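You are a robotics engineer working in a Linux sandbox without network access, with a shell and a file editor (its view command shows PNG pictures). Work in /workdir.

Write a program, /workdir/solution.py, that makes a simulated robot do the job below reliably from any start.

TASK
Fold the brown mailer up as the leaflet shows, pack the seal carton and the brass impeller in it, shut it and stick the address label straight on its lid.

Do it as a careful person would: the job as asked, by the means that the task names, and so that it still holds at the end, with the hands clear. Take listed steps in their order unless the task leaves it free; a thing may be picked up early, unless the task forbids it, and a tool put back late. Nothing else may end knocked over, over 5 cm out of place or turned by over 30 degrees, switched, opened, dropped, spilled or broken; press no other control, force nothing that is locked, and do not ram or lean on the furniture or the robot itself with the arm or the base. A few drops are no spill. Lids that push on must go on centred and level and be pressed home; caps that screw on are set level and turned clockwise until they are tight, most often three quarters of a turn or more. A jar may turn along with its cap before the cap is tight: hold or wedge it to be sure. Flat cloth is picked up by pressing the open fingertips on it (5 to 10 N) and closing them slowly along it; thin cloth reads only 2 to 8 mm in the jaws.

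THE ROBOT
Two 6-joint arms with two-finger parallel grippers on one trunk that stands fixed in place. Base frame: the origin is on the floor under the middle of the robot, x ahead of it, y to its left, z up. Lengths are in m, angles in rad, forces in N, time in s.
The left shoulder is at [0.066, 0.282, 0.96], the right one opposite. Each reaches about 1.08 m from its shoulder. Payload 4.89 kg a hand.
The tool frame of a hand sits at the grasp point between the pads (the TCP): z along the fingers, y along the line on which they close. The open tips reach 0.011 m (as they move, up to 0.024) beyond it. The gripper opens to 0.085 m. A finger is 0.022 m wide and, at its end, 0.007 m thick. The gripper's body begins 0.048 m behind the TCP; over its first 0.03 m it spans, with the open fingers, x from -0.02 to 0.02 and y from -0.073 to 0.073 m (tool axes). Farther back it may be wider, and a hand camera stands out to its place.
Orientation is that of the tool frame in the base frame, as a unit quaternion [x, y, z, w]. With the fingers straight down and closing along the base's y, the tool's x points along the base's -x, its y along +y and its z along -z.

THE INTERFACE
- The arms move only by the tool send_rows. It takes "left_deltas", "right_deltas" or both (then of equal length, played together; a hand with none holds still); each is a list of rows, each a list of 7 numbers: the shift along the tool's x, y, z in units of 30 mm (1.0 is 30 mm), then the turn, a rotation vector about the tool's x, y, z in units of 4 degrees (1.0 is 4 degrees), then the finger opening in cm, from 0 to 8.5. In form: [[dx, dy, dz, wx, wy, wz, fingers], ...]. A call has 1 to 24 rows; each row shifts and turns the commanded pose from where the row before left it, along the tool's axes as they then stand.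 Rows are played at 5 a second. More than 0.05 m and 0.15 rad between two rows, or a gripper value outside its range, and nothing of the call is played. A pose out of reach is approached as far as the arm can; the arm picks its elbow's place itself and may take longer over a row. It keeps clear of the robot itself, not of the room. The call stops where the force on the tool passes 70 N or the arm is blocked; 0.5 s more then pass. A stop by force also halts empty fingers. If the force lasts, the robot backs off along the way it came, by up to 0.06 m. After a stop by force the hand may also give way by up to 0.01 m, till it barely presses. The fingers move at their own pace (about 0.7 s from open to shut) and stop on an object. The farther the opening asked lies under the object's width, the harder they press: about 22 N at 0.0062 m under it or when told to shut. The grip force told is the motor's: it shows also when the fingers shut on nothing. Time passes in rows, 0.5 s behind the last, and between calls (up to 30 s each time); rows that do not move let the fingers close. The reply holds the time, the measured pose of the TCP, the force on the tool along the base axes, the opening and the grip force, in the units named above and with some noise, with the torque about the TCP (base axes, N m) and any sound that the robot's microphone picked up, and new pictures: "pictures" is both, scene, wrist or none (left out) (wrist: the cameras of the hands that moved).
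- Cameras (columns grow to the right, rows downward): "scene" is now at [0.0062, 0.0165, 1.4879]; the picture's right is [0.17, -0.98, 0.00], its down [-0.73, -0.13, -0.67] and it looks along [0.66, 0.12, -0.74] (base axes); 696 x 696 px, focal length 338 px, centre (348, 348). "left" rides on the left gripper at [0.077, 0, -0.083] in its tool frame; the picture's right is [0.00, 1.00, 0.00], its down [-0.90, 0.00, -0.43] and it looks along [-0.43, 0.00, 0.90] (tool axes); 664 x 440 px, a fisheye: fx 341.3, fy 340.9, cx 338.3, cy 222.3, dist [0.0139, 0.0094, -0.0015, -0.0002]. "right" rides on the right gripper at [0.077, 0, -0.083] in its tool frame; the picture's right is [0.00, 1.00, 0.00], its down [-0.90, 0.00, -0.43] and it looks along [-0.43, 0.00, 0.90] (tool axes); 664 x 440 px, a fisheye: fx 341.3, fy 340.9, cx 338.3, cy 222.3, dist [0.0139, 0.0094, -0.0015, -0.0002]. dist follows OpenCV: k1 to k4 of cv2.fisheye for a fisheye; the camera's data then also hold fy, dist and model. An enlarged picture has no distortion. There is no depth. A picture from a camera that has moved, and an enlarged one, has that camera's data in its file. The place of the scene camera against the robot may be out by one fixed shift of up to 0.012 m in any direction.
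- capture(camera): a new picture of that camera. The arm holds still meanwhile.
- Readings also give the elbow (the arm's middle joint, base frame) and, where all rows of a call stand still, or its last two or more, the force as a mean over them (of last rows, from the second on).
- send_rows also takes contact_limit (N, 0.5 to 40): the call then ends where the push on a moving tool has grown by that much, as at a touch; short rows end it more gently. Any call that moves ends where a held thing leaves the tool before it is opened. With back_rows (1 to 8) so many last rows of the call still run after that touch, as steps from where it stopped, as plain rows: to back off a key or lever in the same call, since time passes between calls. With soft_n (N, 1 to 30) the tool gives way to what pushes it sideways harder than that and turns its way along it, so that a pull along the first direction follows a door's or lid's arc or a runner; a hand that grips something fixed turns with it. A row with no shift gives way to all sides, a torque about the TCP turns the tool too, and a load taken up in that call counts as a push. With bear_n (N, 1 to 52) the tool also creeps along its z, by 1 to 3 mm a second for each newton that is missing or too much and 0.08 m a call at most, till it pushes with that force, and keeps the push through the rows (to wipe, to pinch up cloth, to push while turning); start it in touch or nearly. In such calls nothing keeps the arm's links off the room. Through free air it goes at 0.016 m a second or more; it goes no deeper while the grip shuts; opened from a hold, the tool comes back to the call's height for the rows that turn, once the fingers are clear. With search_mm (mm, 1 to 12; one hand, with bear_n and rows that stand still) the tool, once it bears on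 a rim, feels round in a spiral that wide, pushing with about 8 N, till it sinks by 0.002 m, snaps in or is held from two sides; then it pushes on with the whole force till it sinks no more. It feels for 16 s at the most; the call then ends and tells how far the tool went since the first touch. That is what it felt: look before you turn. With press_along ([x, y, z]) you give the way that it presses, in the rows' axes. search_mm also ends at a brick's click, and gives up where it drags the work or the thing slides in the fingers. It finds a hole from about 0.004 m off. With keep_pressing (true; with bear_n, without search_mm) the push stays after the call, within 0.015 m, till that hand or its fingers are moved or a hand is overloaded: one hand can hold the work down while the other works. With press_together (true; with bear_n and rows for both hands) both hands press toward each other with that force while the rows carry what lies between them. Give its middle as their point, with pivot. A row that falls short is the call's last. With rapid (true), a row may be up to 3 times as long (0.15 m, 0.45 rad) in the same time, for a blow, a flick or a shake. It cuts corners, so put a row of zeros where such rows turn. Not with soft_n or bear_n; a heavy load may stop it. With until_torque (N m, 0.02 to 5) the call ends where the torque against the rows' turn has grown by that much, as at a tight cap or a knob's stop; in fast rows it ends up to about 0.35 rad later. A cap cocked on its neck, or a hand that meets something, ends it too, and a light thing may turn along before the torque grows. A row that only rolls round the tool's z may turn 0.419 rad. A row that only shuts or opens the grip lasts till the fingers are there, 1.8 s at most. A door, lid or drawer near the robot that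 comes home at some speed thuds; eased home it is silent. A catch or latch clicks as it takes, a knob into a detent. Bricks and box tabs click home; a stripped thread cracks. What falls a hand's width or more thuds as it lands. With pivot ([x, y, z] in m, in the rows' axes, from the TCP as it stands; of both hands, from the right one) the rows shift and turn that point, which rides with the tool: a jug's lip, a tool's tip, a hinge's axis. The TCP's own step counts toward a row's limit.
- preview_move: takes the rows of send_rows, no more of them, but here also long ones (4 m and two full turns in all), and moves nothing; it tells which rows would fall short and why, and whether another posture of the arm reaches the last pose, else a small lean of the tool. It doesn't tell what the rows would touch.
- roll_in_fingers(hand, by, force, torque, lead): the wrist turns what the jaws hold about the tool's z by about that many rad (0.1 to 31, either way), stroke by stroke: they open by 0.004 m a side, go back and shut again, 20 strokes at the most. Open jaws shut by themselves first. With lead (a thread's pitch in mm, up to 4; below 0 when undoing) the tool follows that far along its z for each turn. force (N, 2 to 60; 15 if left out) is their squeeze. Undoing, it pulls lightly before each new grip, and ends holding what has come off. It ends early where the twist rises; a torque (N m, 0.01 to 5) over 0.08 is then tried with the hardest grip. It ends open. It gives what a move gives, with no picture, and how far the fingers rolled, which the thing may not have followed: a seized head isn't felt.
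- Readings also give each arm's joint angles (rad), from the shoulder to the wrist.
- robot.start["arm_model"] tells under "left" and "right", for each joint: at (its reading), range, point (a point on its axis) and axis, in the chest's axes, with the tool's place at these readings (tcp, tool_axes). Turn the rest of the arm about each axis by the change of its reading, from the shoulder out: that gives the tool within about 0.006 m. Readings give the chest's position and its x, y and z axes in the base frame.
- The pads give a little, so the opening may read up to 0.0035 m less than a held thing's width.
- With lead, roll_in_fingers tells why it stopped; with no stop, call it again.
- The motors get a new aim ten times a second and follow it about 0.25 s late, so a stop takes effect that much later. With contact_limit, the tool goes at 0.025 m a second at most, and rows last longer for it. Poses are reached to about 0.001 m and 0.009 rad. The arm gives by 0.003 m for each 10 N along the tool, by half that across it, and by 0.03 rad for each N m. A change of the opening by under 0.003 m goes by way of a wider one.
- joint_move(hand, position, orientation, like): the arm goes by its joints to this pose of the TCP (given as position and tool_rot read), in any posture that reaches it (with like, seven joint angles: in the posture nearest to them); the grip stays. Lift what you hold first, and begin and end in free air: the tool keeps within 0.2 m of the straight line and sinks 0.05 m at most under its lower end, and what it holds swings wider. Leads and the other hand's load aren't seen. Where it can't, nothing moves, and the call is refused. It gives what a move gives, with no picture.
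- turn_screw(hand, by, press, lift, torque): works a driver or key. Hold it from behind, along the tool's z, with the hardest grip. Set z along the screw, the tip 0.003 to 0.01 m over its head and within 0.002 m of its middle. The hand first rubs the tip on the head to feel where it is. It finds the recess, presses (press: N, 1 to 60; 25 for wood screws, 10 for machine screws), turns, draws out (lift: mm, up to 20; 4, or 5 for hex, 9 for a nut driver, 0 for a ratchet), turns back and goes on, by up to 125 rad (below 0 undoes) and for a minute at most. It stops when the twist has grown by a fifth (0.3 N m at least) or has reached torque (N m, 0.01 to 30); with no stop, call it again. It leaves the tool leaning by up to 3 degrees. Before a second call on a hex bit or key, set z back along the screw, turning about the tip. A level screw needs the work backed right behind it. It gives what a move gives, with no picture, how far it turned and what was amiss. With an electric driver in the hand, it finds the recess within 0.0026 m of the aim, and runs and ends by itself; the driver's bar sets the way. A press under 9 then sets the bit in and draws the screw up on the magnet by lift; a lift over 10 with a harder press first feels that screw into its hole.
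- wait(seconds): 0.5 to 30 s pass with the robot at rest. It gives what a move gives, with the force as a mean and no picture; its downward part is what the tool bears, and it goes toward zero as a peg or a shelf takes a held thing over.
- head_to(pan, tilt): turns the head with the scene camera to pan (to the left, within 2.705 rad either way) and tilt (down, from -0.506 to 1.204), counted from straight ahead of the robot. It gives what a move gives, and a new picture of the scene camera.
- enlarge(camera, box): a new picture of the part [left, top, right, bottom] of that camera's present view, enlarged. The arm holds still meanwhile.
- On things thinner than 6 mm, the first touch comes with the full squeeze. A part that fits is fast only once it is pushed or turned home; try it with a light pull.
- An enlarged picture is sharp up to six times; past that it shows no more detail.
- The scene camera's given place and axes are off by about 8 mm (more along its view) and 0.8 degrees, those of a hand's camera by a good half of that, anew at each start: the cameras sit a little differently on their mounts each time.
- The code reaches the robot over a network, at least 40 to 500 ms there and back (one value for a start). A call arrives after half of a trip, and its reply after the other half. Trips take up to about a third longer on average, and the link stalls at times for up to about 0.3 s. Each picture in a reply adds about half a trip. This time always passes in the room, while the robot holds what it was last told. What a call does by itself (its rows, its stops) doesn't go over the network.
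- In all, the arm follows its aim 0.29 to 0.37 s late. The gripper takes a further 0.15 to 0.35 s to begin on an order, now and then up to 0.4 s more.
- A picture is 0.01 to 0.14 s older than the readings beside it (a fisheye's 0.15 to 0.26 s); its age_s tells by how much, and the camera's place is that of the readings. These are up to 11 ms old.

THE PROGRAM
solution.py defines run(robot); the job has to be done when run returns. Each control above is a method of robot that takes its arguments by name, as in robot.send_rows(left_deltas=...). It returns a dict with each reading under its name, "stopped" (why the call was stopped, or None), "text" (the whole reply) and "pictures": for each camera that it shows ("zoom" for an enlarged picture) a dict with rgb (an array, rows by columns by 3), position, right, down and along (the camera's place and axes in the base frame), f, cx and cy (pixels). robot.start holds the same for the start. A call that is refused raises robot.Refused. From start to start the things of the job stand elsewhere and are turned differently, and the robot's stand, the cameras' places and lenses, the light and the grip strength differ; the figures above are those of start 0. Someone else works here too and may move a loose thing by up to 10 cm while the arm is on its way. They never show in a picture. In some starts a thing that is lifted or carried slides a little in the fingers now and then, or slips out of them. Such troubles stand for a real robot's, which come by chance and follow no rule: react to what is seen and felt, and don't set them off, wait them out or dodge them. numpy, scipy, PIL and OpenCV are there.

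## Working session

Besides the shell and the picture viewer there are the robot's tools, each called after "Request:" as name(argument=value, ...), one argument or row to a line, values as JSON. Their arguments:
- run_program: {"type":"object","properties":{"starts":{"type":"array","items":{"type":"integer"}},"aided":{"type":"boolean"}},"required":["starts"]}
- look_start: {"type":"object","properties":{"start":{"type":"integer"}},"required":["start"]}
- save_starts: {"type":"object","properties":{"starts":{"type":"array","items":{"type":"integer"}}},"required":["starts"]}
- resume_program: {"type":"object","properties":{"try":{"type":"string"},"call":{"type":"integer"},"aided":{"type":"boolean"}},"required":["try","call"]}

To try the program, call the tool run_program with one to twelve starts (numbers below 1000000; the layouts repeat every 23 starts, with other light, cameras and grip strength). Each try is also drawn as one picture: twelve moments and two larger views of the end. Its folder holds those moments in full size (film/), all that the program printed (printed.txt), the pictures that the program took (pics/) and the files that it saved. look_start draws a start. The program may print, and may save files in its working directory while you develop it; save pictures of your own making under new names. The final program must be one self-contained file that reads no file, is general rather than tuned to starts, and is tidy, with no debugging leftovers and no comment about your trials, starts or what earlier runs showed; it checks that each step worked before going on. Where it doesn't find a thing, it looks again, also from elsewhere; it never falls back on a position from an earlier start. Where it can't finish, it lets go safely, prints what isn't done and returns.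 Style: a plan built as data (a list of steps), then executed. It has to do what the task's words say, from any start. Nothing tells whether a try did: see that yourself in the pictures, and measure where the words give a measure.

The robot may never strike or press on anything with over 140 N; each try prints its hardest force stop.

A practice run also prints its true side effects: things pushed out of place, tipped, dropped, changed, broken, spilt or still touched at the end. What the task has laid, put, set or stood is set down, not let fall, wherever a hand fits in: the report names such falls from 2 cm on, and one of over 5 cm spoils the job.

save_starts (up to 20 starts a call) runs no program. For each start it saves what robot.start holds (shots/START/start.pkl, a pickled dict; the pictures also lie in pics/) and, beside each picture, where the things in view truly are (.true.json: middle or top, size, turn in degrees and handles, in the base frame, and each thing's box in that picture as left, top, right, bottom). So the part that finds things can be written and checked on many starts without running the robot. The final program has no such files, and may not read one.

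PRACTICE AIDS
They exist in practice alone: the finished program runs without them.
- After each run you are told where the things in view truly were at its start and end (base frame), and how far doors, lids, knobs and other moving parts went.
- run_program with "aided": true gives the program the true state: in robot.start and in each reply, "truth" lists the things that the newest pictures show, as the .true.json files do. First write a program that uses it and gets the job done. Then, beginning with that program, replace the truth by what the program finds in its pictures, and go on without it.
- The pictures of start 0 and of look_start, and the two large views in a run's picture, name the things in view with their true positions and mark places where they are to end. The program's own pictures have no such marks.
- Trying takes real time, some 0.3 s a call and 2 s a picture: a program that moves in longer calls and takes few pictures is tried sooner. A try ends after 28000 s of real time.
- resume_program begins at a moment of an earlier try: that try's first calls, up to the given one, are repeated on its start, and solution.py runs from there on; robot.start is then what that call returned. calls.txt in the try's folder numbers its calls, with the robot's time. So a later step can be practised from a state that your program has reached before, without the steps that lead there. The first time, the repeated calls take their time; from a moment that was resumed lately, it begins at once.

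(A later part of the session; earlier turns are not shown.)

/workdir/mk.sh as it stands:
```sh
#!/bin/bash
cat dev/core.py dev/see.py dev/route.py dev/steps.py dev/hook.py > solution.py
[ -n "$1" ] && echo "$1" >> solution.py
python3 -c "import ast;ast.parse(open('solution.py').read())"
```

```bash
cd /workdir && cat dev/see.py; cat dev/hook.py
```

```text
# ---------------------------------------------------------------- shapes of the things

def rectangle(x0, x1, y0, y1): return [(x0, y0), (x1, y0), (x1, y1), (x0, y1)]


def blank_panels():
    """name: (panel it hangs on, outline, a point of the crease, direction of the crease)"""
    ear = vec((89.9, 59.3), (139, 59.3), (141.7, 62), (141.7, 101), (119, 115), (89.9, 117))
    wing = vec((81.8, 120.3), (99.8, 126.6), (118.6, 142), (135.2, 167.3), (135.2, 203.5), (81.8, 222))
    tuck = [(-77, 229), (77, 229), (77, 268), (71.5, 278.5), (61, 284.7), (-61, 284.7), (-71.5, 278.5), (-77, 268)]
    panels = {'floor': (None, rectangle(-93.2, 93.2, -56.5, 56.5), (0, 0), (1, 0)),
              'front': ('floor', rectangle(-89.9, 89.9, -119.4, -56.5), (0, -56.5), (-1, 0)),
              'back': ('floor', rectangle(-89.9, 89.9, 56.5, 119.4), (0, 56.5), (1, 0)),
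              'lid': ('back', rectangle(-81.8, 81.8, 119.4, 229), (0, 119.4), (1, 0)),
              'tuck': ('lid', tuck, (0, 229), (1, 0))}
    for side, s in zip(HANDS, (-1, 1)):
        for name, parent, outline in (
                ('front ear', 'front', ear * (1, -1)), ('back ear', 'back', ear), ('wing', 'lid', wing),
                ('outer', 'floor', rectangle(93.2, 156.3, -57.8, 57.8)),
                ('top', side + ' outer', rectangle(156.3, 163.2, -54.5, 54.5)),
                ('inner', side + ' top', [(163.2, -54), (224.4, -51), (224.4, 51), (163.2, 54)])):
            panels[f'{side} {name}'] = parent, vec(*outline) * (s, 1), (s * outline[0][0], 0), (0, -s)
    return panels


PANELS = blank_panels()


def frame_of(state): return Frame(state['x'], state['y'], state['yaw'])
def at_height(outline, z): return np.c_[outline, np.full(len(outline), z)]


def mailer(state, eye):
    """The faces that the panels turn towards the eye; state holds the place and the angle of each crease."""
    frame = frame_of(state)
    placed, faces = {None: (frame.axes, frame.point([0, 0, 1.5]))}, []
    for name, (parent, outline, pivot, crease) in PANELS.items():
        axes, origin = placed[parent]
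        fold, pivot = turn(vec(*crease, 0) * state.get(name, 0)), vec(*pivot, 0)
        axes, origin = placed[name] = axes @ fold, origin + axes @ (pivot - fold @ pivot)
        side = np.tanh((eye - origin - axes[:, :2] @ outline[0]) @ axes[:, 2] / 20)
        faces.append(at_height(outline, 1.5 * side) @ axes.T + origin)
    return faces


def carton(state, eye):
    """The printed field on its top."""
    return [frame_of(state).point(at_height(rectangle(-20.5, 20.5, -32, 32), 19))]


def impeller(state, eye):
    ring = np.c_[cosd(np.arange(0, 360, 20)), sind(np.arange(0, 360, 20))]
    return [frame_of(state).point(at_height(r * ring, z)) for r, z in ((26, 2), (24, 9), (19, 17))]


def label(state, eye):
    return [frame_of(state).point(at_height(rectangle(-47.5, 47.5, -47.5, 47.5), state['z']))]


def held_label(state, eye):
    """The label as it hangs in the fingers: its middle lies beside and beyond their tips, and it may be askew or swung."""
    flat = at_height(rectangle(-47.5, 47.5, -47.5, 47.5), 0) @ turn_z(state['askew']).T + (state['beside'], state['beyond'], 0)
    return [state['hand'][:3] + flat @ (tool_axes(state['hand']) @ turn([90, 0, 0]) @ turn([0, 180, 0]) @ turn([state['swing'], 0, 0])).T]


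# ---------------------------------------------------------------- seeing

class Picture:
    """A picture, its colours measured against those of the table top."""

    def __init__(self, data, camera, mounts, table_colours):
        self.data, self.camera, self.mounts = data, camera, mounts
        rgb = cv2.GaussianBlur(np.asarray(data['rgb'], np.float32), (0, 0), 1.0) + 2
        if camera not in table_colours:
            table_colours[camera] = self.table_colour(rgb)
        red, green, blue = np.moveaxis(rgb / table_colours[camera], 2, 0)
        r, b = np.log(red / green), np.log(blue / green)
        self.yellow, self.light = (red + green) / 2 - blue, green
        self.table = (r < 0.12) & (abs(b - r / 4) < 0.13) & (green > 0.25)
        self.card = (r > 0.24) & (r < 0.62) & (b < r / 2 - 0.2) & (b > -0.36)
        self.orange = (r > 0.62) & (b < -0.2)
        self.brass = (r < 0.62) & (b < -0.36)
        plain = (r > 0.12) & (abs(b - r / 2) < 0.2)
        self.white, self.dark = plain & (green > 1.1), ~self.table & (green < 0.6) & (b > 0)
        self.warm = self.card | self.orange | self.brass
        self.pale = ~self.warm & ~self.dark & (~self.table | (green > 1.3))

    def table_colour(self, rgb):
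        colours = self.read(rgb, table_grid(640, 1000, -300, 500, 6)).reshape(-1, 3)
        colours = colours[colours[:, 1] > 45]
        tint = np.log(colours / colours[:, 1:2]) @ [2, 0, 1]
        return np.median(colours[tint < np.percentile(tint, 40)], axis=0)

    def place(self):
        """The camera's place and axes, set right by what is known of its mount."""
        axes, error = np.array([self.data[k] for k in ('right', 'down', 'along')]).T, self.mounts[self.camera]
        return 1000 * vec(*self.data['position']) + axes @ error[:3], axes @ turn(error[3:])

    def project(self, points):
        (eye, axes), d = self.place(), self.data
        x, y, z = np.moveaxis((points - eye) @ axes, -1, 0)
        scale = 1 / np.maximum(z, 1)
        if d.get('dist') is not None:
            r = np.hypot(x, y) + 1e-9
            angle = np.arctan2(r, z)
            scale = angle * np.polyval([*d['dist'][::-1], 1], np.minimum(angle, 1.5) ** 2) / r
        fy = d['fy'] if d.get('dist') is not None else d['f']
        return np.stack([d['cx'] + d['f'] * scale * x, d['cy'] + fy * scale * y], -1) - 0.5

    def read(self, layer, points): return sample(layer, self.project(points))

    def outline(self, faces):
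        """Pixels covered by the faces."""
        mask = np.zeros(self.table.shape, np.uint8)
        for face in faces:
            rim = np.linspace(face, np.roll(face, -1, 0), 4, endpoint=False, axis=1).reshape(-1, 3)
            rim = [np.round(np.clip(self.project(rim), -3e3, 3e3) * 8).astype(np.int32)]
            cv2.polylines(cv2.fillPoly(mask, rim, 1, shift=3), rim, True, 1, shift=3)
        return mask


def sample(layer, pixels):
    return cv2.remap(layer.astype(np.float32), np.clip(pixels, -3e3, 3e3).astype(np.float32), None, cv2.INTER_LINEAR)


def table_grid(x0, x1, y0, y1, step, z=0):
    x, y = np.meshgrid(np.arange(x0, x1 + step / 2, step), np.arange(y0, y1 + step / 2, step), indexing='ij')
    return np.dstack([x, y, np.full(x.shape, TABLE + z)])


def grown(mask, pixels): return cv2.dilate(mask.astype(np.uint8), cv2.getStructuringElement(cv2.MORPH_ELLIPSE, (2 * pixels + 1,) * 2))


Look = namedtuple('Look', 'shape height size likeness ring surround spacing inside contrast', defaults=(10, None, 2, None, None))
MAILER = Look(mailer, 3, 380, lambda p: 1. * p.card - p.table, spacing=4, inside=lambda p: p.card, contrast=lambda p: p.yellow)
CARTON = Look(carton, 19, 54, lambda p: 2. * p.pale - 1, ring=4, surround=lambda p: 1. * p.warm - p.pale)
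IMPELLER = Look(impeller, 8, 60, lambda p: 1. * p.brass - p.table - p.card - p.white - p.orange)
LABEL = Look(label, 75, 85, lambda p: 1. * p.white - p.dark - 0.2 * p.table, inside=lambda p: p.white, contrast=lambda p: p.light)
HELD_LABEL = LABEL._replace(shape=held_label, inside=lambda p: p.pale & (p.light > 0.8),
                            contrast=lambda p: cv2.GaussianBlur(1. * (p.pale & (p.light > 0.8)), (0, 0), 1.5))
LABEL_ON_CARD = LABEL._replace(inside=lambda p: ~p.card & ~p.table & (p.light > 1), contrast=lambda p: p.light - 3 * p.yellow)


def search(look, state, picture, reach, yaws, step):
    """Lay the thing's stencil over the picture within reach of its supposed place. Gives the best score and state."""
    n, m = int(look.size / step), int(reach / step)
    x, y, span = state['x'], state['y'], (n + m) * step
    pixels = picture.project(table_grid(x - span, x + span, y - span, y + span, step, look.height))
    within = sample(look.likeness(picture), pixels)
    around = sample(look.surround(picture), pixels) if look.surround else -within
    eye, best = picture.place()[0], (-np.inf, state)
    for yaw in yaws:
        stencil = np.zeros((2 * n + 1,) * 2, np.uint8)
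        for face in look.shape({**state, 'yaw': yaw}, eye):
            cast = eye + (face - eye) * (eye[2] - TABLE - look.height) / (eye[2] - face[:, 2:])
            cv2.fillPoly(stencil, [np.round(((cast[:, 1::-1] - (y, x)) / step + n) * 8).astype(np.int32)], 1, shift=3)
        ring = grown(stencil, int(round(look.ring / step))) - stencil
        scores = sum(cv2.matchTemplate(layer, np.float32(part / part.sum() / 2), cv2.TM_CCORR)
                     for layer, part in ((within, stencil), (around, ring)))
        _, score, _, (j, i) = cv2.minMaxLoc(scores)
        if score > best[0]:
            best = score, {**state, 'x': x + (i - m) * step, 'y': y + (j - m) * step, 'yaw': yaw}
    return best


Edges = namedtuple('Edges', 'mix normals seen against')


def seen_edges(look, state, picture, reach):
    """Seek the thing's outline across the place where it is supposed to be.

    For each point found: its mix of the shape's corners, the outline's normal and the distance along it.
    Also counts the points at which the picture plainly shows something else."""
    faces = look.shape(state, picture.place()[0])
    corners, mask = np.vstack(faces), picture.outline(faces)
    stations, first = [], 0
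    for face in faces:
        u, v = picture.project(face).T
        sense, ring = np.sign(u @ np.roll(v, -1) - v @ np.roll(u, -1)), first + np.arange(len(face))
        for a, b in zip(ring, np.roll(ring, -1)):
            count = int(np.linalg.norm(corners[a] - corners[b]) / look.spacing)
            stations += [(a, b, (i + 1) / (count + 1), sense) for i in range(count)]
        first += len(face)
    a, b, t, sense = np.array(stations).T
    a, b = np.eye(len(corners))[a.astype(int)], np.eye(len(corners))[b.astype(int)]
    mix = a + t[:, None] * (b - a)
    pixels = picture.project(mix @ corners)
    along = picture.project((mix + 0.01 * (b - a)) @ corners) - pixels
    normals = along[:, ::-1] * (1, -1) * (sense / (np.linalg.norm(along, axis=1) + 1e-9))[:, None]

    def across(layer, offsets): return sample(layer, pixels[:, None] + normals[:, None] * vec(*offsets)[:, None])

    free = (across(1 - mask, (3, 5, 7)).min(1) > 0.9) & (across(mask, (-2, -4)).min(1) > 0.9)
    offsets, each = np.arange(-reach, reach + 0.1, 0.5), np.arange(len(mix))
    inside, contrast = look.inside(picture), look.contrast(picture)
    drop = across(contrast, offsets - 1) - across(contrast, offsets + 1)
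    valid = (across(inside, offsets - 3) > 0.5) & (across(contrast, offsets + 3) < 0.6 * across(contrast, offsets - 3))
    peak = np.clip(np.argmax(drop * valid, axis=1), 1, len(offsets) - 2)
    before, top, after = (drop[each, peak + k] for k in (-1, 0, 1))
    found = free & valid[each, peak] & (top > np.maximum(before, after))
    shift = offsets[peak] + 0.25 * (after - before) / np.maximum(2 * top - before - after, 1e-6)
    wrong = (across(picture.table, (-4, -6)).min(1) > 0.5) | (across(inside, (5, 7)).min(1) > 0.5)
    return Edges(mix[found], normals[found], ((pixels * normals).sum(1) + shift)[found], (free & wrong & ~found).sum())


def fit(look, state, pictures, loose, cameras=(), reaches=(20, 12, 7, 4, 4)):
    """Fit the entries of state named in loose (name: likely error), and the cameras' mounts, to the outlines.

    Gives the share of the outline that agrees, in the picture where it is least, and the state."""
    state, mounts, n = dict(state), pictures[0].mounts, len(loose)
    spread = np.concatenate([list(loose.values())] + [MOUNT_ERROR[c] for c in cameras])
    prior = np.concatenate([[state.get(k, 0.) for k in loose], np.zeros(6 * len(cameras))])
    values = np.concatenate([prior[:n]] + [mounts[c] for c in cameras])

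    def misses(values):
        state.update(zip(loose, values))
        mounts.update(zip(cameras, values[n:].reshape(-1, 6)))
        return [(p.project(e.mix @ np.vstack(look.shape(state, p.place()[0]))) * e.normals).sum(1) - e.seen
                for p, e in zip(pictures, edges)]

    for reach in reaches:
        edges = [seen_edges(look, state, p, reach) for p in pictures]
        miss = np.concatenate(misses(values))
        slopes = np.array([(np.concatenate(misses(values + d)) - miss) / 1e-3 for d in np.diag(1e-3 * spread)]).T
        change = np.zeros(len(values))
        for _ in range(8):
            weighted = slopes.T / (1 + ((miss + slopes @ change) / (reach / 3)) ** 2) ** 2 / 4
            change = -np.linalg.solve(weighted @ slopes + np.eye(len(values)), weighted @ miss + (values - prior) / spread)
        values = values + change * spread
        final = misses(values)
    return min((abs(miss) < 3).sum() / max(len(miss) + e.against, 40) for miss, e in zip(final, edges)), state


def swept(state, picture, crease):
    """The state with that angle of the crease which covers the most card and the least table."""
    likeness, eye = MAILER.likeness(picture), picture.place()[0]
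    angles = np.arange(-10, 125, 5)
    scores = [(picture.outline(mailer({**state, crease: a}, eye)) * likeness).sum() - 20 * abs(a - state[crease]) for a in angles]
    return {**state, crease: float(angles[np.argmax(scores)])}


def table_edge(pictures):
    """The near edge of the table as a frame at y = 0, from pictures taken over the table; None if it isn't seen."""
    grid = table_grid(480, 720, -250, 450, 2)
    green = np.max([p.read(p.table, grid) for p in pictures], axis=0) > 0.5
    green = cv2.morphologyEx(green.astype(np.uint8), cv2.MORPH_OPEN, np.ones((7, 3)))
    x, y = grid[green.argmax(0), 0, 0][green.any(0)] - 1, grid[0, green.any(0), 1]
    lines = [abs(x - slope * y - offset) < 2.5 for slope in np.arange(-0.1, 0.1, 0.004) for offset in range(500, 700, 2)]
    on_line = max(lines, key=np.sum)
    if on_line.sum() < 80:
        return None
    slope, offset = np.polyfit(y[on_line], x[on_line], 1)
    return Frame(offset, 0, -np.degrees(slope))


MOUNT_ERROR = {'scene': vec(6, 6, 15, .5, .5, .5), 'left': vec(3, 3, 5, .3, .3, .3), 'right': vec(3, 3, 5, .3, .3, .3)}


class Eyes:
    """Takes pictures and keeps what is known about the three cameras."""

    def __init__(self, robot):
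        self.robot, self.colours = robot, {}
        self.mounts = {camera: np.zeros(6) for camera in MOUNT_ERROR}
        self.scene = self.wrap(robot.start['pictures'].get('scene') or robot.capture(camera='scene')['pictures']['scene'], 'scene')

    def wrap(self, data, camera): return Picture(data, camera, self.mounts, self.colours)

    def take(self, camera):
        picture = self.wrap(self.robot.capture(camera=camera)['pictures'][camera], camera)
        if camera == 'scene':
            self.scene = picture
        return picture

    def close_up(self, points, margin=18):
        """An enlarged picture of the scene round these points."""
        pixels, size = self.scene.project(points), self.scene.table.shape[0]
        half = int(np.clip(np.ptp(pixels, axis=0).max() / 2 + margin, 58, size / 2))
        u, v = (int(np.clip(c, half, size - half)) for c in (pixels.min(0) + pixels.max(0)) / 2)
        return self.wrap(self.robot.enlarge(camera='scene', box=[u - half, v - half, u + half, v + half])['pictures']['zoom'], 'scene')


# ---------------------------------------------------------------- development log
import time, traceback, pickle, base64, sys
np.set_printoptions(precision=1, suppress=True, linewidth=220)
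STOP_AFTER, RESUME, LOG, TRUE, JOB = 99, None, [], {}, []


def note(*a):
    LOG.append(' '.join(str(x) for x in a))
    if 'LOCAL' in globals(): print(LOG[-1], flush=True)
    else: open('log.txt', 'w').write('\n'.join(LOG) + '\n')


def short(n): return ''.join(w[0] for w in n.split()).upper() if ' ' in n else n[0].upper() + n[1]
TRUE_NAMES = {'front': 'front wall', 'back': 'back wall', 'tuck': 'tuck flap', 'wing': 'lid wing', 'outer': 'outer wall', 'top': 'wall top', 'inner': 'inner wall'}
def true_angle(c): return TRUE.get('brown mailer ' + ' '.join(c.split()[:-1] + [TRUE_NAMES.get(c.split()[-1], c.split()[-1])]), {}).get('now')


def box_error(state):
    t = TRUE.get('brown mailer')
    if not t: return str(place_of(state))
    e = frame_of(state).local(1000 * vec(*t['centre']))
    return 'true-est(%.1f %.1f z%.1f yaw %.1f tilt %s)' % (*e, (t['yaw'] + 90 - state['yaw'] + 180) % 360 - 180, t['tilt'])


class Spy:
    def __init__(s, robot): s.r, s.start, s.Refused, s.n, s.seen, s.t = robot, robot.start, robot.Refused, 0, set(), 0
    def __getattr__(s, name):
        def call(**k):
            r = getattr(s.r, name)(**k); s.n += 1; s.t = r.get('time_s', s.t)
            TRUE.update({t['name']: t for t in r.get('truth') or []})
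            if name == 'send_rows':
                t = [l for l in r['text'].split('time_s')[0].strip().split('\n') if l and 'changed by as much' not in l]
                t += [l for l in r['text'].split('time_s')[-1].split('\n')[1:] if l and not l.startswith(('left_', 'right_', 'chest', 'head pan', 'left joints', 'right joints', 'stops so far'))]
                if r['stopped'] and not t and 'as much' not in r['stopped']: t = [r['stopped']]
                t = [l for l in t if not (l.startswith('hardest') and l in s.seen)]; s.seen |= set(t)
                if t: note('    c%d !!' % s.n, ' | '.join(t)[:230])
                if VERBOSE and JOB:
                    a = JOB[0].arms; a.reading = r
                    note('      c%d' % s.n, *[h[0].upper() + str(a.at(h)[:3]) + ' F' + str(a.force(h)) + ' g%.1f' % a.gap(h) for h in HANDS if h + '_deltas' in k], 'touch' if r['stopped'] else '')
            return r
        return call


VERBOSE = 'LOCAL' not in globals()
plain_fit, plain_find, plain_run = fit, Job.find, run


def fit(look, state, pictures, loose, *a, **k):
    q, s = plain_fit(look, state, pictures, loose, *a, **k)
    if look is MAILER:
        note('    fit c%d q%.2f' % (JOB[0].robot.n, q), box_error(s), *['%s %.0f/%s' % (short(c), s[c], '%.0f' % true_angle(c) if true_angle(c) is not None else '?') for c in loose if c in PANELS])
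    elif look is HELD_LABEL: note('    held label q%.2f' % q, {k: round(s[k], 1) for k in loose})
    else:
        t = TRUE.get('address label'); note('    label fit q%.2f' % q, place_of(s), t and (t['centre'], t['yaw'], t['tilt'], t['foot_top_z']))
    return q, s


def find(self, look, pictures, reach):
    ok = plain_find(self, look, pictures, reach); t = TRUE.get({CARTON: 'seal carton', IMPELLER: 'brass impeller', LABEL: 'address label'}[look])
    note('    find c%d' % self.robot.n, look.shape.__name__, ok, place_of(self.places[look]) if ok else '', 'true', t and vec(1000 * t['centre'][0], 1000 * t['centre'][1], t['yaw']))
    return ok
Job.find = find
plain_init = Job.__init__
def init(self, robot): plain_init(self, robot); JOB[:] = [self]; RESUME and restore(self)
Job.__init__ = init
LOOKS = {'c': CARTON, 'i': IMPELLER, 'l': LABEL}


def state_of(job):
    r = lambda v: [round(float(x), 3) for x in v]
    return dict(box={k: round(float(v), 2) for k, v in job.box.items()}, places={k: {a: round(float(b), 2) for a, b in job.places[v].items()} for k, v in LOOKS.items() if v in job.places},
                mounts={k: r(v) for k, v in job.eyes.mounts.items()}, colours={k: r(v) for k, v in job.eyes.colours.items()}, target={k: r(v) for k, v in job.arms.target.items()},
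                edge=r([*job.table.edge.origin[:2], job.table.edge.yaw]), frame=r([*job.arms.frame.origin[:2], job.arms.frame.yaw]))


def restore(job):
    S = RESUME[1]; job.box = S['box']; job.places = {LOOKS[k]: v for k, v in S['places'].items()}
    job.eyes.mounts.update({k: vec(*v) for k, v in S['mounts'].items()}); job.eyes.colours.update({k: vec(*v) for k, v in S['colours'].items()})
    job.arms.target = {k: vec(*v) for k, v in S['target'].items()}; job.arms.frame = Frame(*S['frame'])
    job.table = Table.__new__(Table); job.table.edge = Frame(*S['edge']); job.eyes.take('scene')


STATES = []
def logged(i, step):
    def action(job, *a):
        if RESUME and i < RESUME[0]: return True
        if i > STOP_AFTER: raise SystemExit
        if job.table:
            STATES.append(repr((i, job.robot.n, job.attempt, state_of(job))))
            if 'LOCAL' in globals(): LOCAL(i, job)
            else: open('states.txt', 'w').write('\n'.join(STATES) + '\n')
        ok = 'raised'
        try:
            ok = step.action(job, *a); return ok
        finally:
            A = {c: true_angle(c) for c in PANELS if c != 'floor' and true_angle(c) is not None}
            note('%d %s: %s c%d t%.0f' % (i, step.action.__name__, ok, job.robot.n, job.robot.t), *['%s=%.0f' % (short(c), v) for c, v in A.items() if abs(v) > 2 and not (i > 13 and abs(v - 90) < 3)])
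            if not ok or ok == 'raised': BRIEF.append('%d:%s' % (i, step.action.__name__))
    return step._replace(action=action)
BRIEF = []
PLAN = [logged(i, s) for i, s in enumerate(PLAN)]


def run(robot):
    spy = Spy(robot); TRUE.update({t['name']: t for t in robot.start.get('truth') or []})
    try: plain_run(spy)
    except SystemExit: pass
    except Exception: note(traceback.format_exc()); print(traceback.format_exc()[-600:])
    print('repeats', *BRIEF)
```

```bash
cd /workdir && cat dev/loc2.py && cat dev/rep2.py && ./mk.sh && (timeout 550 python3 dev/loc2.py 13 0 3 > /tmp/l13.txt 2>&1 &) ; timeout 550 python3 dev/loc2.py 1 0 3 > /tmp/l1.txt 2>&1; tail -40 /tmp/l1.txt; tail -40 /tmp/l13.txt
```

```text
"python3 dev/loc2.py START [from_step] [to_step] [extra kwargs]"
import sys,pickle,os,cv2,numpy as np; sys.path.insert(0,'/workdir/dev')
import rep2
s=int(sys.argv[1]); a=int(sys.argv[2]) if len(sys.argv)>2 else 0; b=int(sys.argv[3]) if len(sys.argv)>3 else 99
src=''.join(open('/workdir/dev/'+f).read() for f in ['core.py','see.py','route.py','steps.py','hook.py']); open('/tmp/whole.py','w').write(src)
def LOCAL(i,job):
    if job.attempt==0 and i>a:
        p,r.pics=r.pics,[]; pickle.dump((r,ns['state_of'](job),job.table.__dict__ if 0 else None),open('/tmp/st_%d_%d.pkl'%(s,i),'wb')); r.pics=p
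ns={'LOCAL':LOCAL}; exec(compile(src,'/tmp/whole.py','exec'),ns); ns['STOP_AFTER']=b; ns['VERBOSE']=bool(os.environ.get('V'))
if a:
    r,S,_=pickle.load(open('/tmp/st_%d_%d.pkl'%(s,a),'rb')); ns['RESUME']=(a,S); r.start={**r.reply(None),'pictures':{}}; r.peak=0
else: r=rep2.Cam(start=s,**eval('dict(%s)'%(sys.argv[4] if len(sys.argv)>4 else '')))
ns['run'](r)
print('peak %.0f N, %.0f s'%(r.peak,r.d.time),'feeder moved %.0f'%(1000*np.linalg.norm(r.body('label feeder')[0][:2]-r.items['label feeder'][:2])))
os.makedirs('/tmp/p%d'%s,exist_ok=True)
for f in os.listdir('/tmp/p%d'%s): os.remove('/tmp/p%d/'%s+f)
for i,p in enumerate(r.pics): cv2.imwrite('/tmp/p%d/%03d.png'%(s,i),p[:,:,::-1])
"replica with cameras"
from rep import *
import rep
from lay import things
RAYS={}
def rays(c,H,W):
    k=(c['f'],c['cx'],c['cy'],H,W)
    if k not in RAYS:
        v,u=np.mgrid[:H,:W]+0.5; x,y=(u-c['cx'])/c['f'],(v-c['cy'])/c.get('fy',c['f'])
        if 'dist' in c:
            r=np.hypot(x,y)+1e-9; a=r.copy()
            for _ in range(8): a=r/np.polyval([*c['dist'][::-1],1],a*a)
            D=np.dstack([x/r*np.sin(a),y/r*np.sin(a),np.cos(a)])
        else: D=np.dstack([x,y,1+0*x]); D/=np.linalg.norm(D,axis=2)[...,None]
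        if 'dist' not in c and c['f']>400: return D.astype(np.float32)
        RAYS[k]=D.astype(np.float32)
    return RAYS[k]
def proj(c,Q):
    x,y,z=Q.T
    if 'dist' in c:
        r=np.hypot(x,y)+1e-9; a=np.minimum(np.arctan2(r,z),1.6); k=a*np.polyval([*c['dist'][::-1],1],a*a)/r
    else: k=1/np.maximum(z,0.02)
    return np.c_[c['cx']+c['f']*k*x,c['cy']+c.get('fy',c['f'])*k*y]-0.5
class Cam(Robot):
    def __init__(s,start=0,seed=0,**k):
        T=things(start); m=T['brown mailer']
        l=T['address label']; a=np.radians(l['yaw']+90); T.setdefault('label feeder',dict(centre=[l['centre'][0]+.035*np.cos(a),l['centre'][1]+.035*np.sin(a)],yaw=l['yaw']))
        items={n:(*T[n]['centre'][:2],T[n]['yaw']) for n in ('seal carton','brass impeller','label feeder')}
        s.edge=0.65 if start in (6,10,12,13,14,18) else 0.6
        super().__init__(o=m['centre'][:2],yaw=m['yaw'],edge=s.edge,items=items,start=start,seed=seed,**k)
        s.cams={n:{a:b for a,b in c.items() if a!='rgb'} for n,c in load(start)[1]['pictures'].items()}
        s.err={n:(s.rng.normal(0,1,3)*[.004,.004,.008]*(1 if n=='scene' else .5),rv(np.radians(s.rng.normal(0,.45 if n=='scene' else .25,3)))) for n in s.cams}
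        l=T['address label']; s.label=('world',np.array([(-1,-1,0),(1,-1,0),(1,1,0),(-1,1,0)])*0.0475@rv([0,0,np.radians(l['yaw'])]).T+l['centre'])
        s.pics=[]; s.start['pictures']={'scene':s.picture('scene')}
    def body(s,n): i=s.m.body(n).id; return s.d.xpos[i],s.d.xmat[i].reshape(3,3)
    def label_at(s):
        p,R=s.body(s.label[0]); return s.label[1]@R.T+p
    def send_rows(s,**k):
        r=super().send_rows(**k); L=s.label_at(); p,R=s.body('left'); tip=p+R[:,2]*0.015; new=None
        if s.label[0]=='world' and s.g['left']==0 and np.linalg.norm(L-tip,axis=1).min()<0.03: new='left'; print('  label gripped at',((L[np.linalg.norm(L-tip,axis=1).argmin()]-p)@R*1000).round(1))
        if s.label[0]=='left' and s.g['left']>0.002:
            p,R=s.body('lid'); s.label=('lid',np.array([(-1,-1,0),(1,-1,0),(1,1,0),(-1,1,0)])*0.0475+[0.0195,0.1759,-0.0018])
        if new: s.label=(new,(L-p)@R)
        return r
    def picture(s,n,box=None):
        c=dict(s.cams[n]); H,W=(696,696) if n=='scene' else (440,664)
        if n!='scene':
            p,R=s.pose(n); c['position']=p+R@[0.077,0,-0.083]; c['right']=R[:,1]; c['down']=R@[-0.9033,0,-0.4291]; c['along']=R@[-0.4291,0,0.9033]
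        if box:
            z=min(696/(box[2]-box[0]),6); c.update(f=c['f']*z,cx=(c['cx']-box[0])*z,cy=(c['cy']-box[1])*z); H=W=int(round((box[2]-box[0])*z))
        A=np.array([c[k] for k in ('right','down','along')]).T; e=c['position']+A@s.err[n][0]; A=A@s.err[n][1]; D=rays(c,H,W)
        im=np.full((H,W,3),(120,116,116),np.float32); Z=np.full((H,W),9.,np.float32); up=np.array([0,0,1.])
        F=[f for f in s.polys()]; p,R=s.body('seal carton')
        F.append((np.array([(-1,-1,0),(1,-1,0),(1,1,0),(-1,1,0)])*[.032,.0205,0]@R.T+p+R[:,2]*0.0098,R[:,2],np.array([.95,.92,.88,1])))
        L=s.label_at(); nn=np.cross(L[1]-L[0],L[2]-L[0]); nn/=np.linalg.norm(nn); F+=[(L,k*nn,np.array([.95,.92,.88,1])) for k in (1,-1)]
        for P,nr,col in F:
            if (e-P[0])@nr<=0: continue
            Q=(P-e)@A; N=nr@A
            if Q[:,2].max()<0.02: continue
            cen=Q.mean(0); u=Q[0]-cen; Q=Q[np.argsort(np.arctan2((Q-cen)@np.cross(N,u),(Q-cen)@u))]
            big=np.ptp(Q,axis=0).max()>0.5; rim=np.linspace(Q,np.roll(Q,-1,0),40 if big else 5,endpoint=False,axis=1).reshape(-1,3)
            uv=np.clip(proj(c,rim),-4000,4000); x0,y0=np.maximum(uv.min(0)-2,0).astype(int); x1,y1=np.minimum(uv.max(0)+3,(W,H)).astype(int)
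            if big: x0,y0,x1,y1=0,0,W,H
            if x0>=x1 or y0>=y1: continue
            d=D[y0:y1,x0:x1]; t=(Q[0]@N)/(d@N.astype(np.float32)-1e-9); ok=(t>0.012)&(t<Z[y0:y1,x0:x1])
            for a,b in zip(Q,np.roll(Q,-1,0)): ok&=d@np.cross(b,a).astype(np.float32)>=0
            Z[y0:y1,x0:x1][ok]=t[ok]; im[y0:y1,x0:x1][ok]=255*col[:3]*(0.72+0.28*nr@[-0.4,0.2,0.9])
        for h in HS:
            k=s.K[h]; P=k.fk(k.q)[2]
            for a,b,r in k.caps(k.q)[:4]+[(P[1],P[2],0.055)]:
                for q in np.linspace(a,b,2+int(np.linalg.norm(a-b)/0.025)):
                    q=(q-e)@A; l=np.linalg.norm(q)
                    if q[2]<0.05: continue
                    (u,v),w=proj(c,q[None])[0],int(2.2*c['f']*r/l)+2; x0,y0,x1,y1=[int(x) for x in (max(u-w,0),max(v-w,0),min(u+w,W),min(v+w,H))]
                    if x0>=x1 or y0>=y1: continue
                    t=D[y0:y1,x0:x1]@q.astype(np.float32); disc=r*r-l*l+t*t; t=t-np.sqrt(np.maximum(disc,0)); ok=(disc>0)&(t<Z[y0:y1,x0:x1])
                    Z[y0:y1,x0:x1][ok]=t[ok]; im[y0:y1,x0:x1][ok]=(190,190,195)
        c['rgb']=np.clip(cv2.GaussianBlur(im,(0,0),0.8)+s.rng.normal(0,1.5,im.shape),0,255).astype(np.uint8); s.pics.append(c['rgb']); return c
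    def capture(s,camera): s.tick(0.3); return {'pictures':{camera:s.picture(camera)},'truth':s.truth(),'text':'','stopped':None}
    def enlarge(s,camera,box): s.tick(0.3); return {'pictures':{'zoom':s.picture(camera,box)},'truth':s.truth(),'text':'','stopped':None}
    def head_to(s,pan,tilt): return s.reply(None)
    fit c13 q1.00 true-est(0.1 -0.0 z1.5 yaw -0.0 tilt 0)
    label fit q1.00 [690.4 353.3   0.8] None
    find c13 label True [690.4 353.3   0.8] true None
    find c13 carton True [ 834. -328.   69.] true [ 834. -328. -110.]
    find c13 impeller True [ 971. -131.    0.] true [ 967. -136.  139.]
0 survey: True c13 t12
    find c15 carton True [ 834. -329.   71.] true [ 834. -328. -110.]
    find c24 carton True [ 680. -400.   71.] true [ 680.3 -399.2 -109. ]
1 make_room: True c25 t34
    find c27 impeller True [ 974. -135.    0.] true [ 967. -136.  139.]
    find c36 impeller True [ 770.3 -402.2    0. ] true [ 766.  -403.1  138.9]
2 make_room: True c37 t53
    fit c39 q1.00 true-est(0.0 0.1 z1.5 yaw -0.0 tilt 0)
    fit c44 q1.00 true-est(-0.1 -0.5 z1.5 yaw -0.0 tilt 0)
3 slide_blank: True c44 t65
repeats
peak 9 N, 65 s feeder moved 0
    fit c13 q1.00 true-est(0.0 -0.0 z1.5 yaw 0.1 tilt 0)
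    label fit q1.00 [898.7 437.1  21.9] None
    find c13 label True [898.7 437.1  21.9] true None
    find c13 carton True [ 842. -196.  -32.] true [ 842. -196.  149.]
    find c13 impeller True [954. -93.   0.] true [948. -96. 114.]
0 survey: True c13 t12
    find c15 carton True [ 843. -196.  -32.] true [ 842. -196.  149.]
    find c24 carton True [ 727. -399.  -32.] true [ 727.3 -399.6  148. ]
1 make_room: True c25 t31
    find c27 impeller True [953. -94.   0.] true [948. -96. 114.]
    find c36 impeller True [ 820.4 -401.2    0. ] true [ 816.1 -402.9  114. ]
2 make_room: True c37 t51
```

```bash
cd /workdir && sleep 60; tail -30 /tmp/l13.txt
```

```text
    fit c13 q1.00 true-est(0.0 -0.0 z1.5 yaw 0.1 tilt 0)
    label fit q1.00 [898.7 437.1  21.9] None
    find c13 label True [898.7 437.1  21.9] true None
    find c13 carton True [ 842. -196.  -32.] true [ 842. -196.  149.]
    find c13 impeller True [954. -93.   0.] true [948. -96. 114.]
0 survey: True c13 t12
    find c15 carton True [ 843. -196.  -32.] true [ 842. -196.  149.]
    find c24 carton True [ 727. -399.  -32.] true [ 727.3 -399.6  148. ]
1 make_room: True c25 t31
    find c27 impeller True [953. -94.   0.] true [948. -96. 114.]
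    find c36 impeller True [ 820.4 -401.2    0. ] true [ 816.1 -402.9  114. ]
2 make_room: True c37 t51
    fit c39 q0.99 true-est(0.2 -0.0 z1.5 yaw 0.0 tilt 0)
    fit c45 q1.00 true-est(-0.1 0.1 z1.5 yaw 0.2 tilt 0)
3 slide_blank: False c45 t67
    fit c47 q1.00 true-est(-0.3 0.2 z1.5 yaw 0.1 tilt 0)
    fit c53 q1.00 true-est(0.4 0.9 z1.5 yaw 0.1 tilt 0)
3 slide_blank: False c53 t84
    fit c55 q1.00 true-est(0.4 0.8 z1.5 yaw 0.1 tilt 0)
    fit c60 q1.00 true-est(0.5 0.5 z1.5 yaw 0.1 tilt 0)
3 slide_blank: True c60 t94
repeats 3:slide_blank 3:slide_blank
peak 11 N, 94 s feeder moved 0
```

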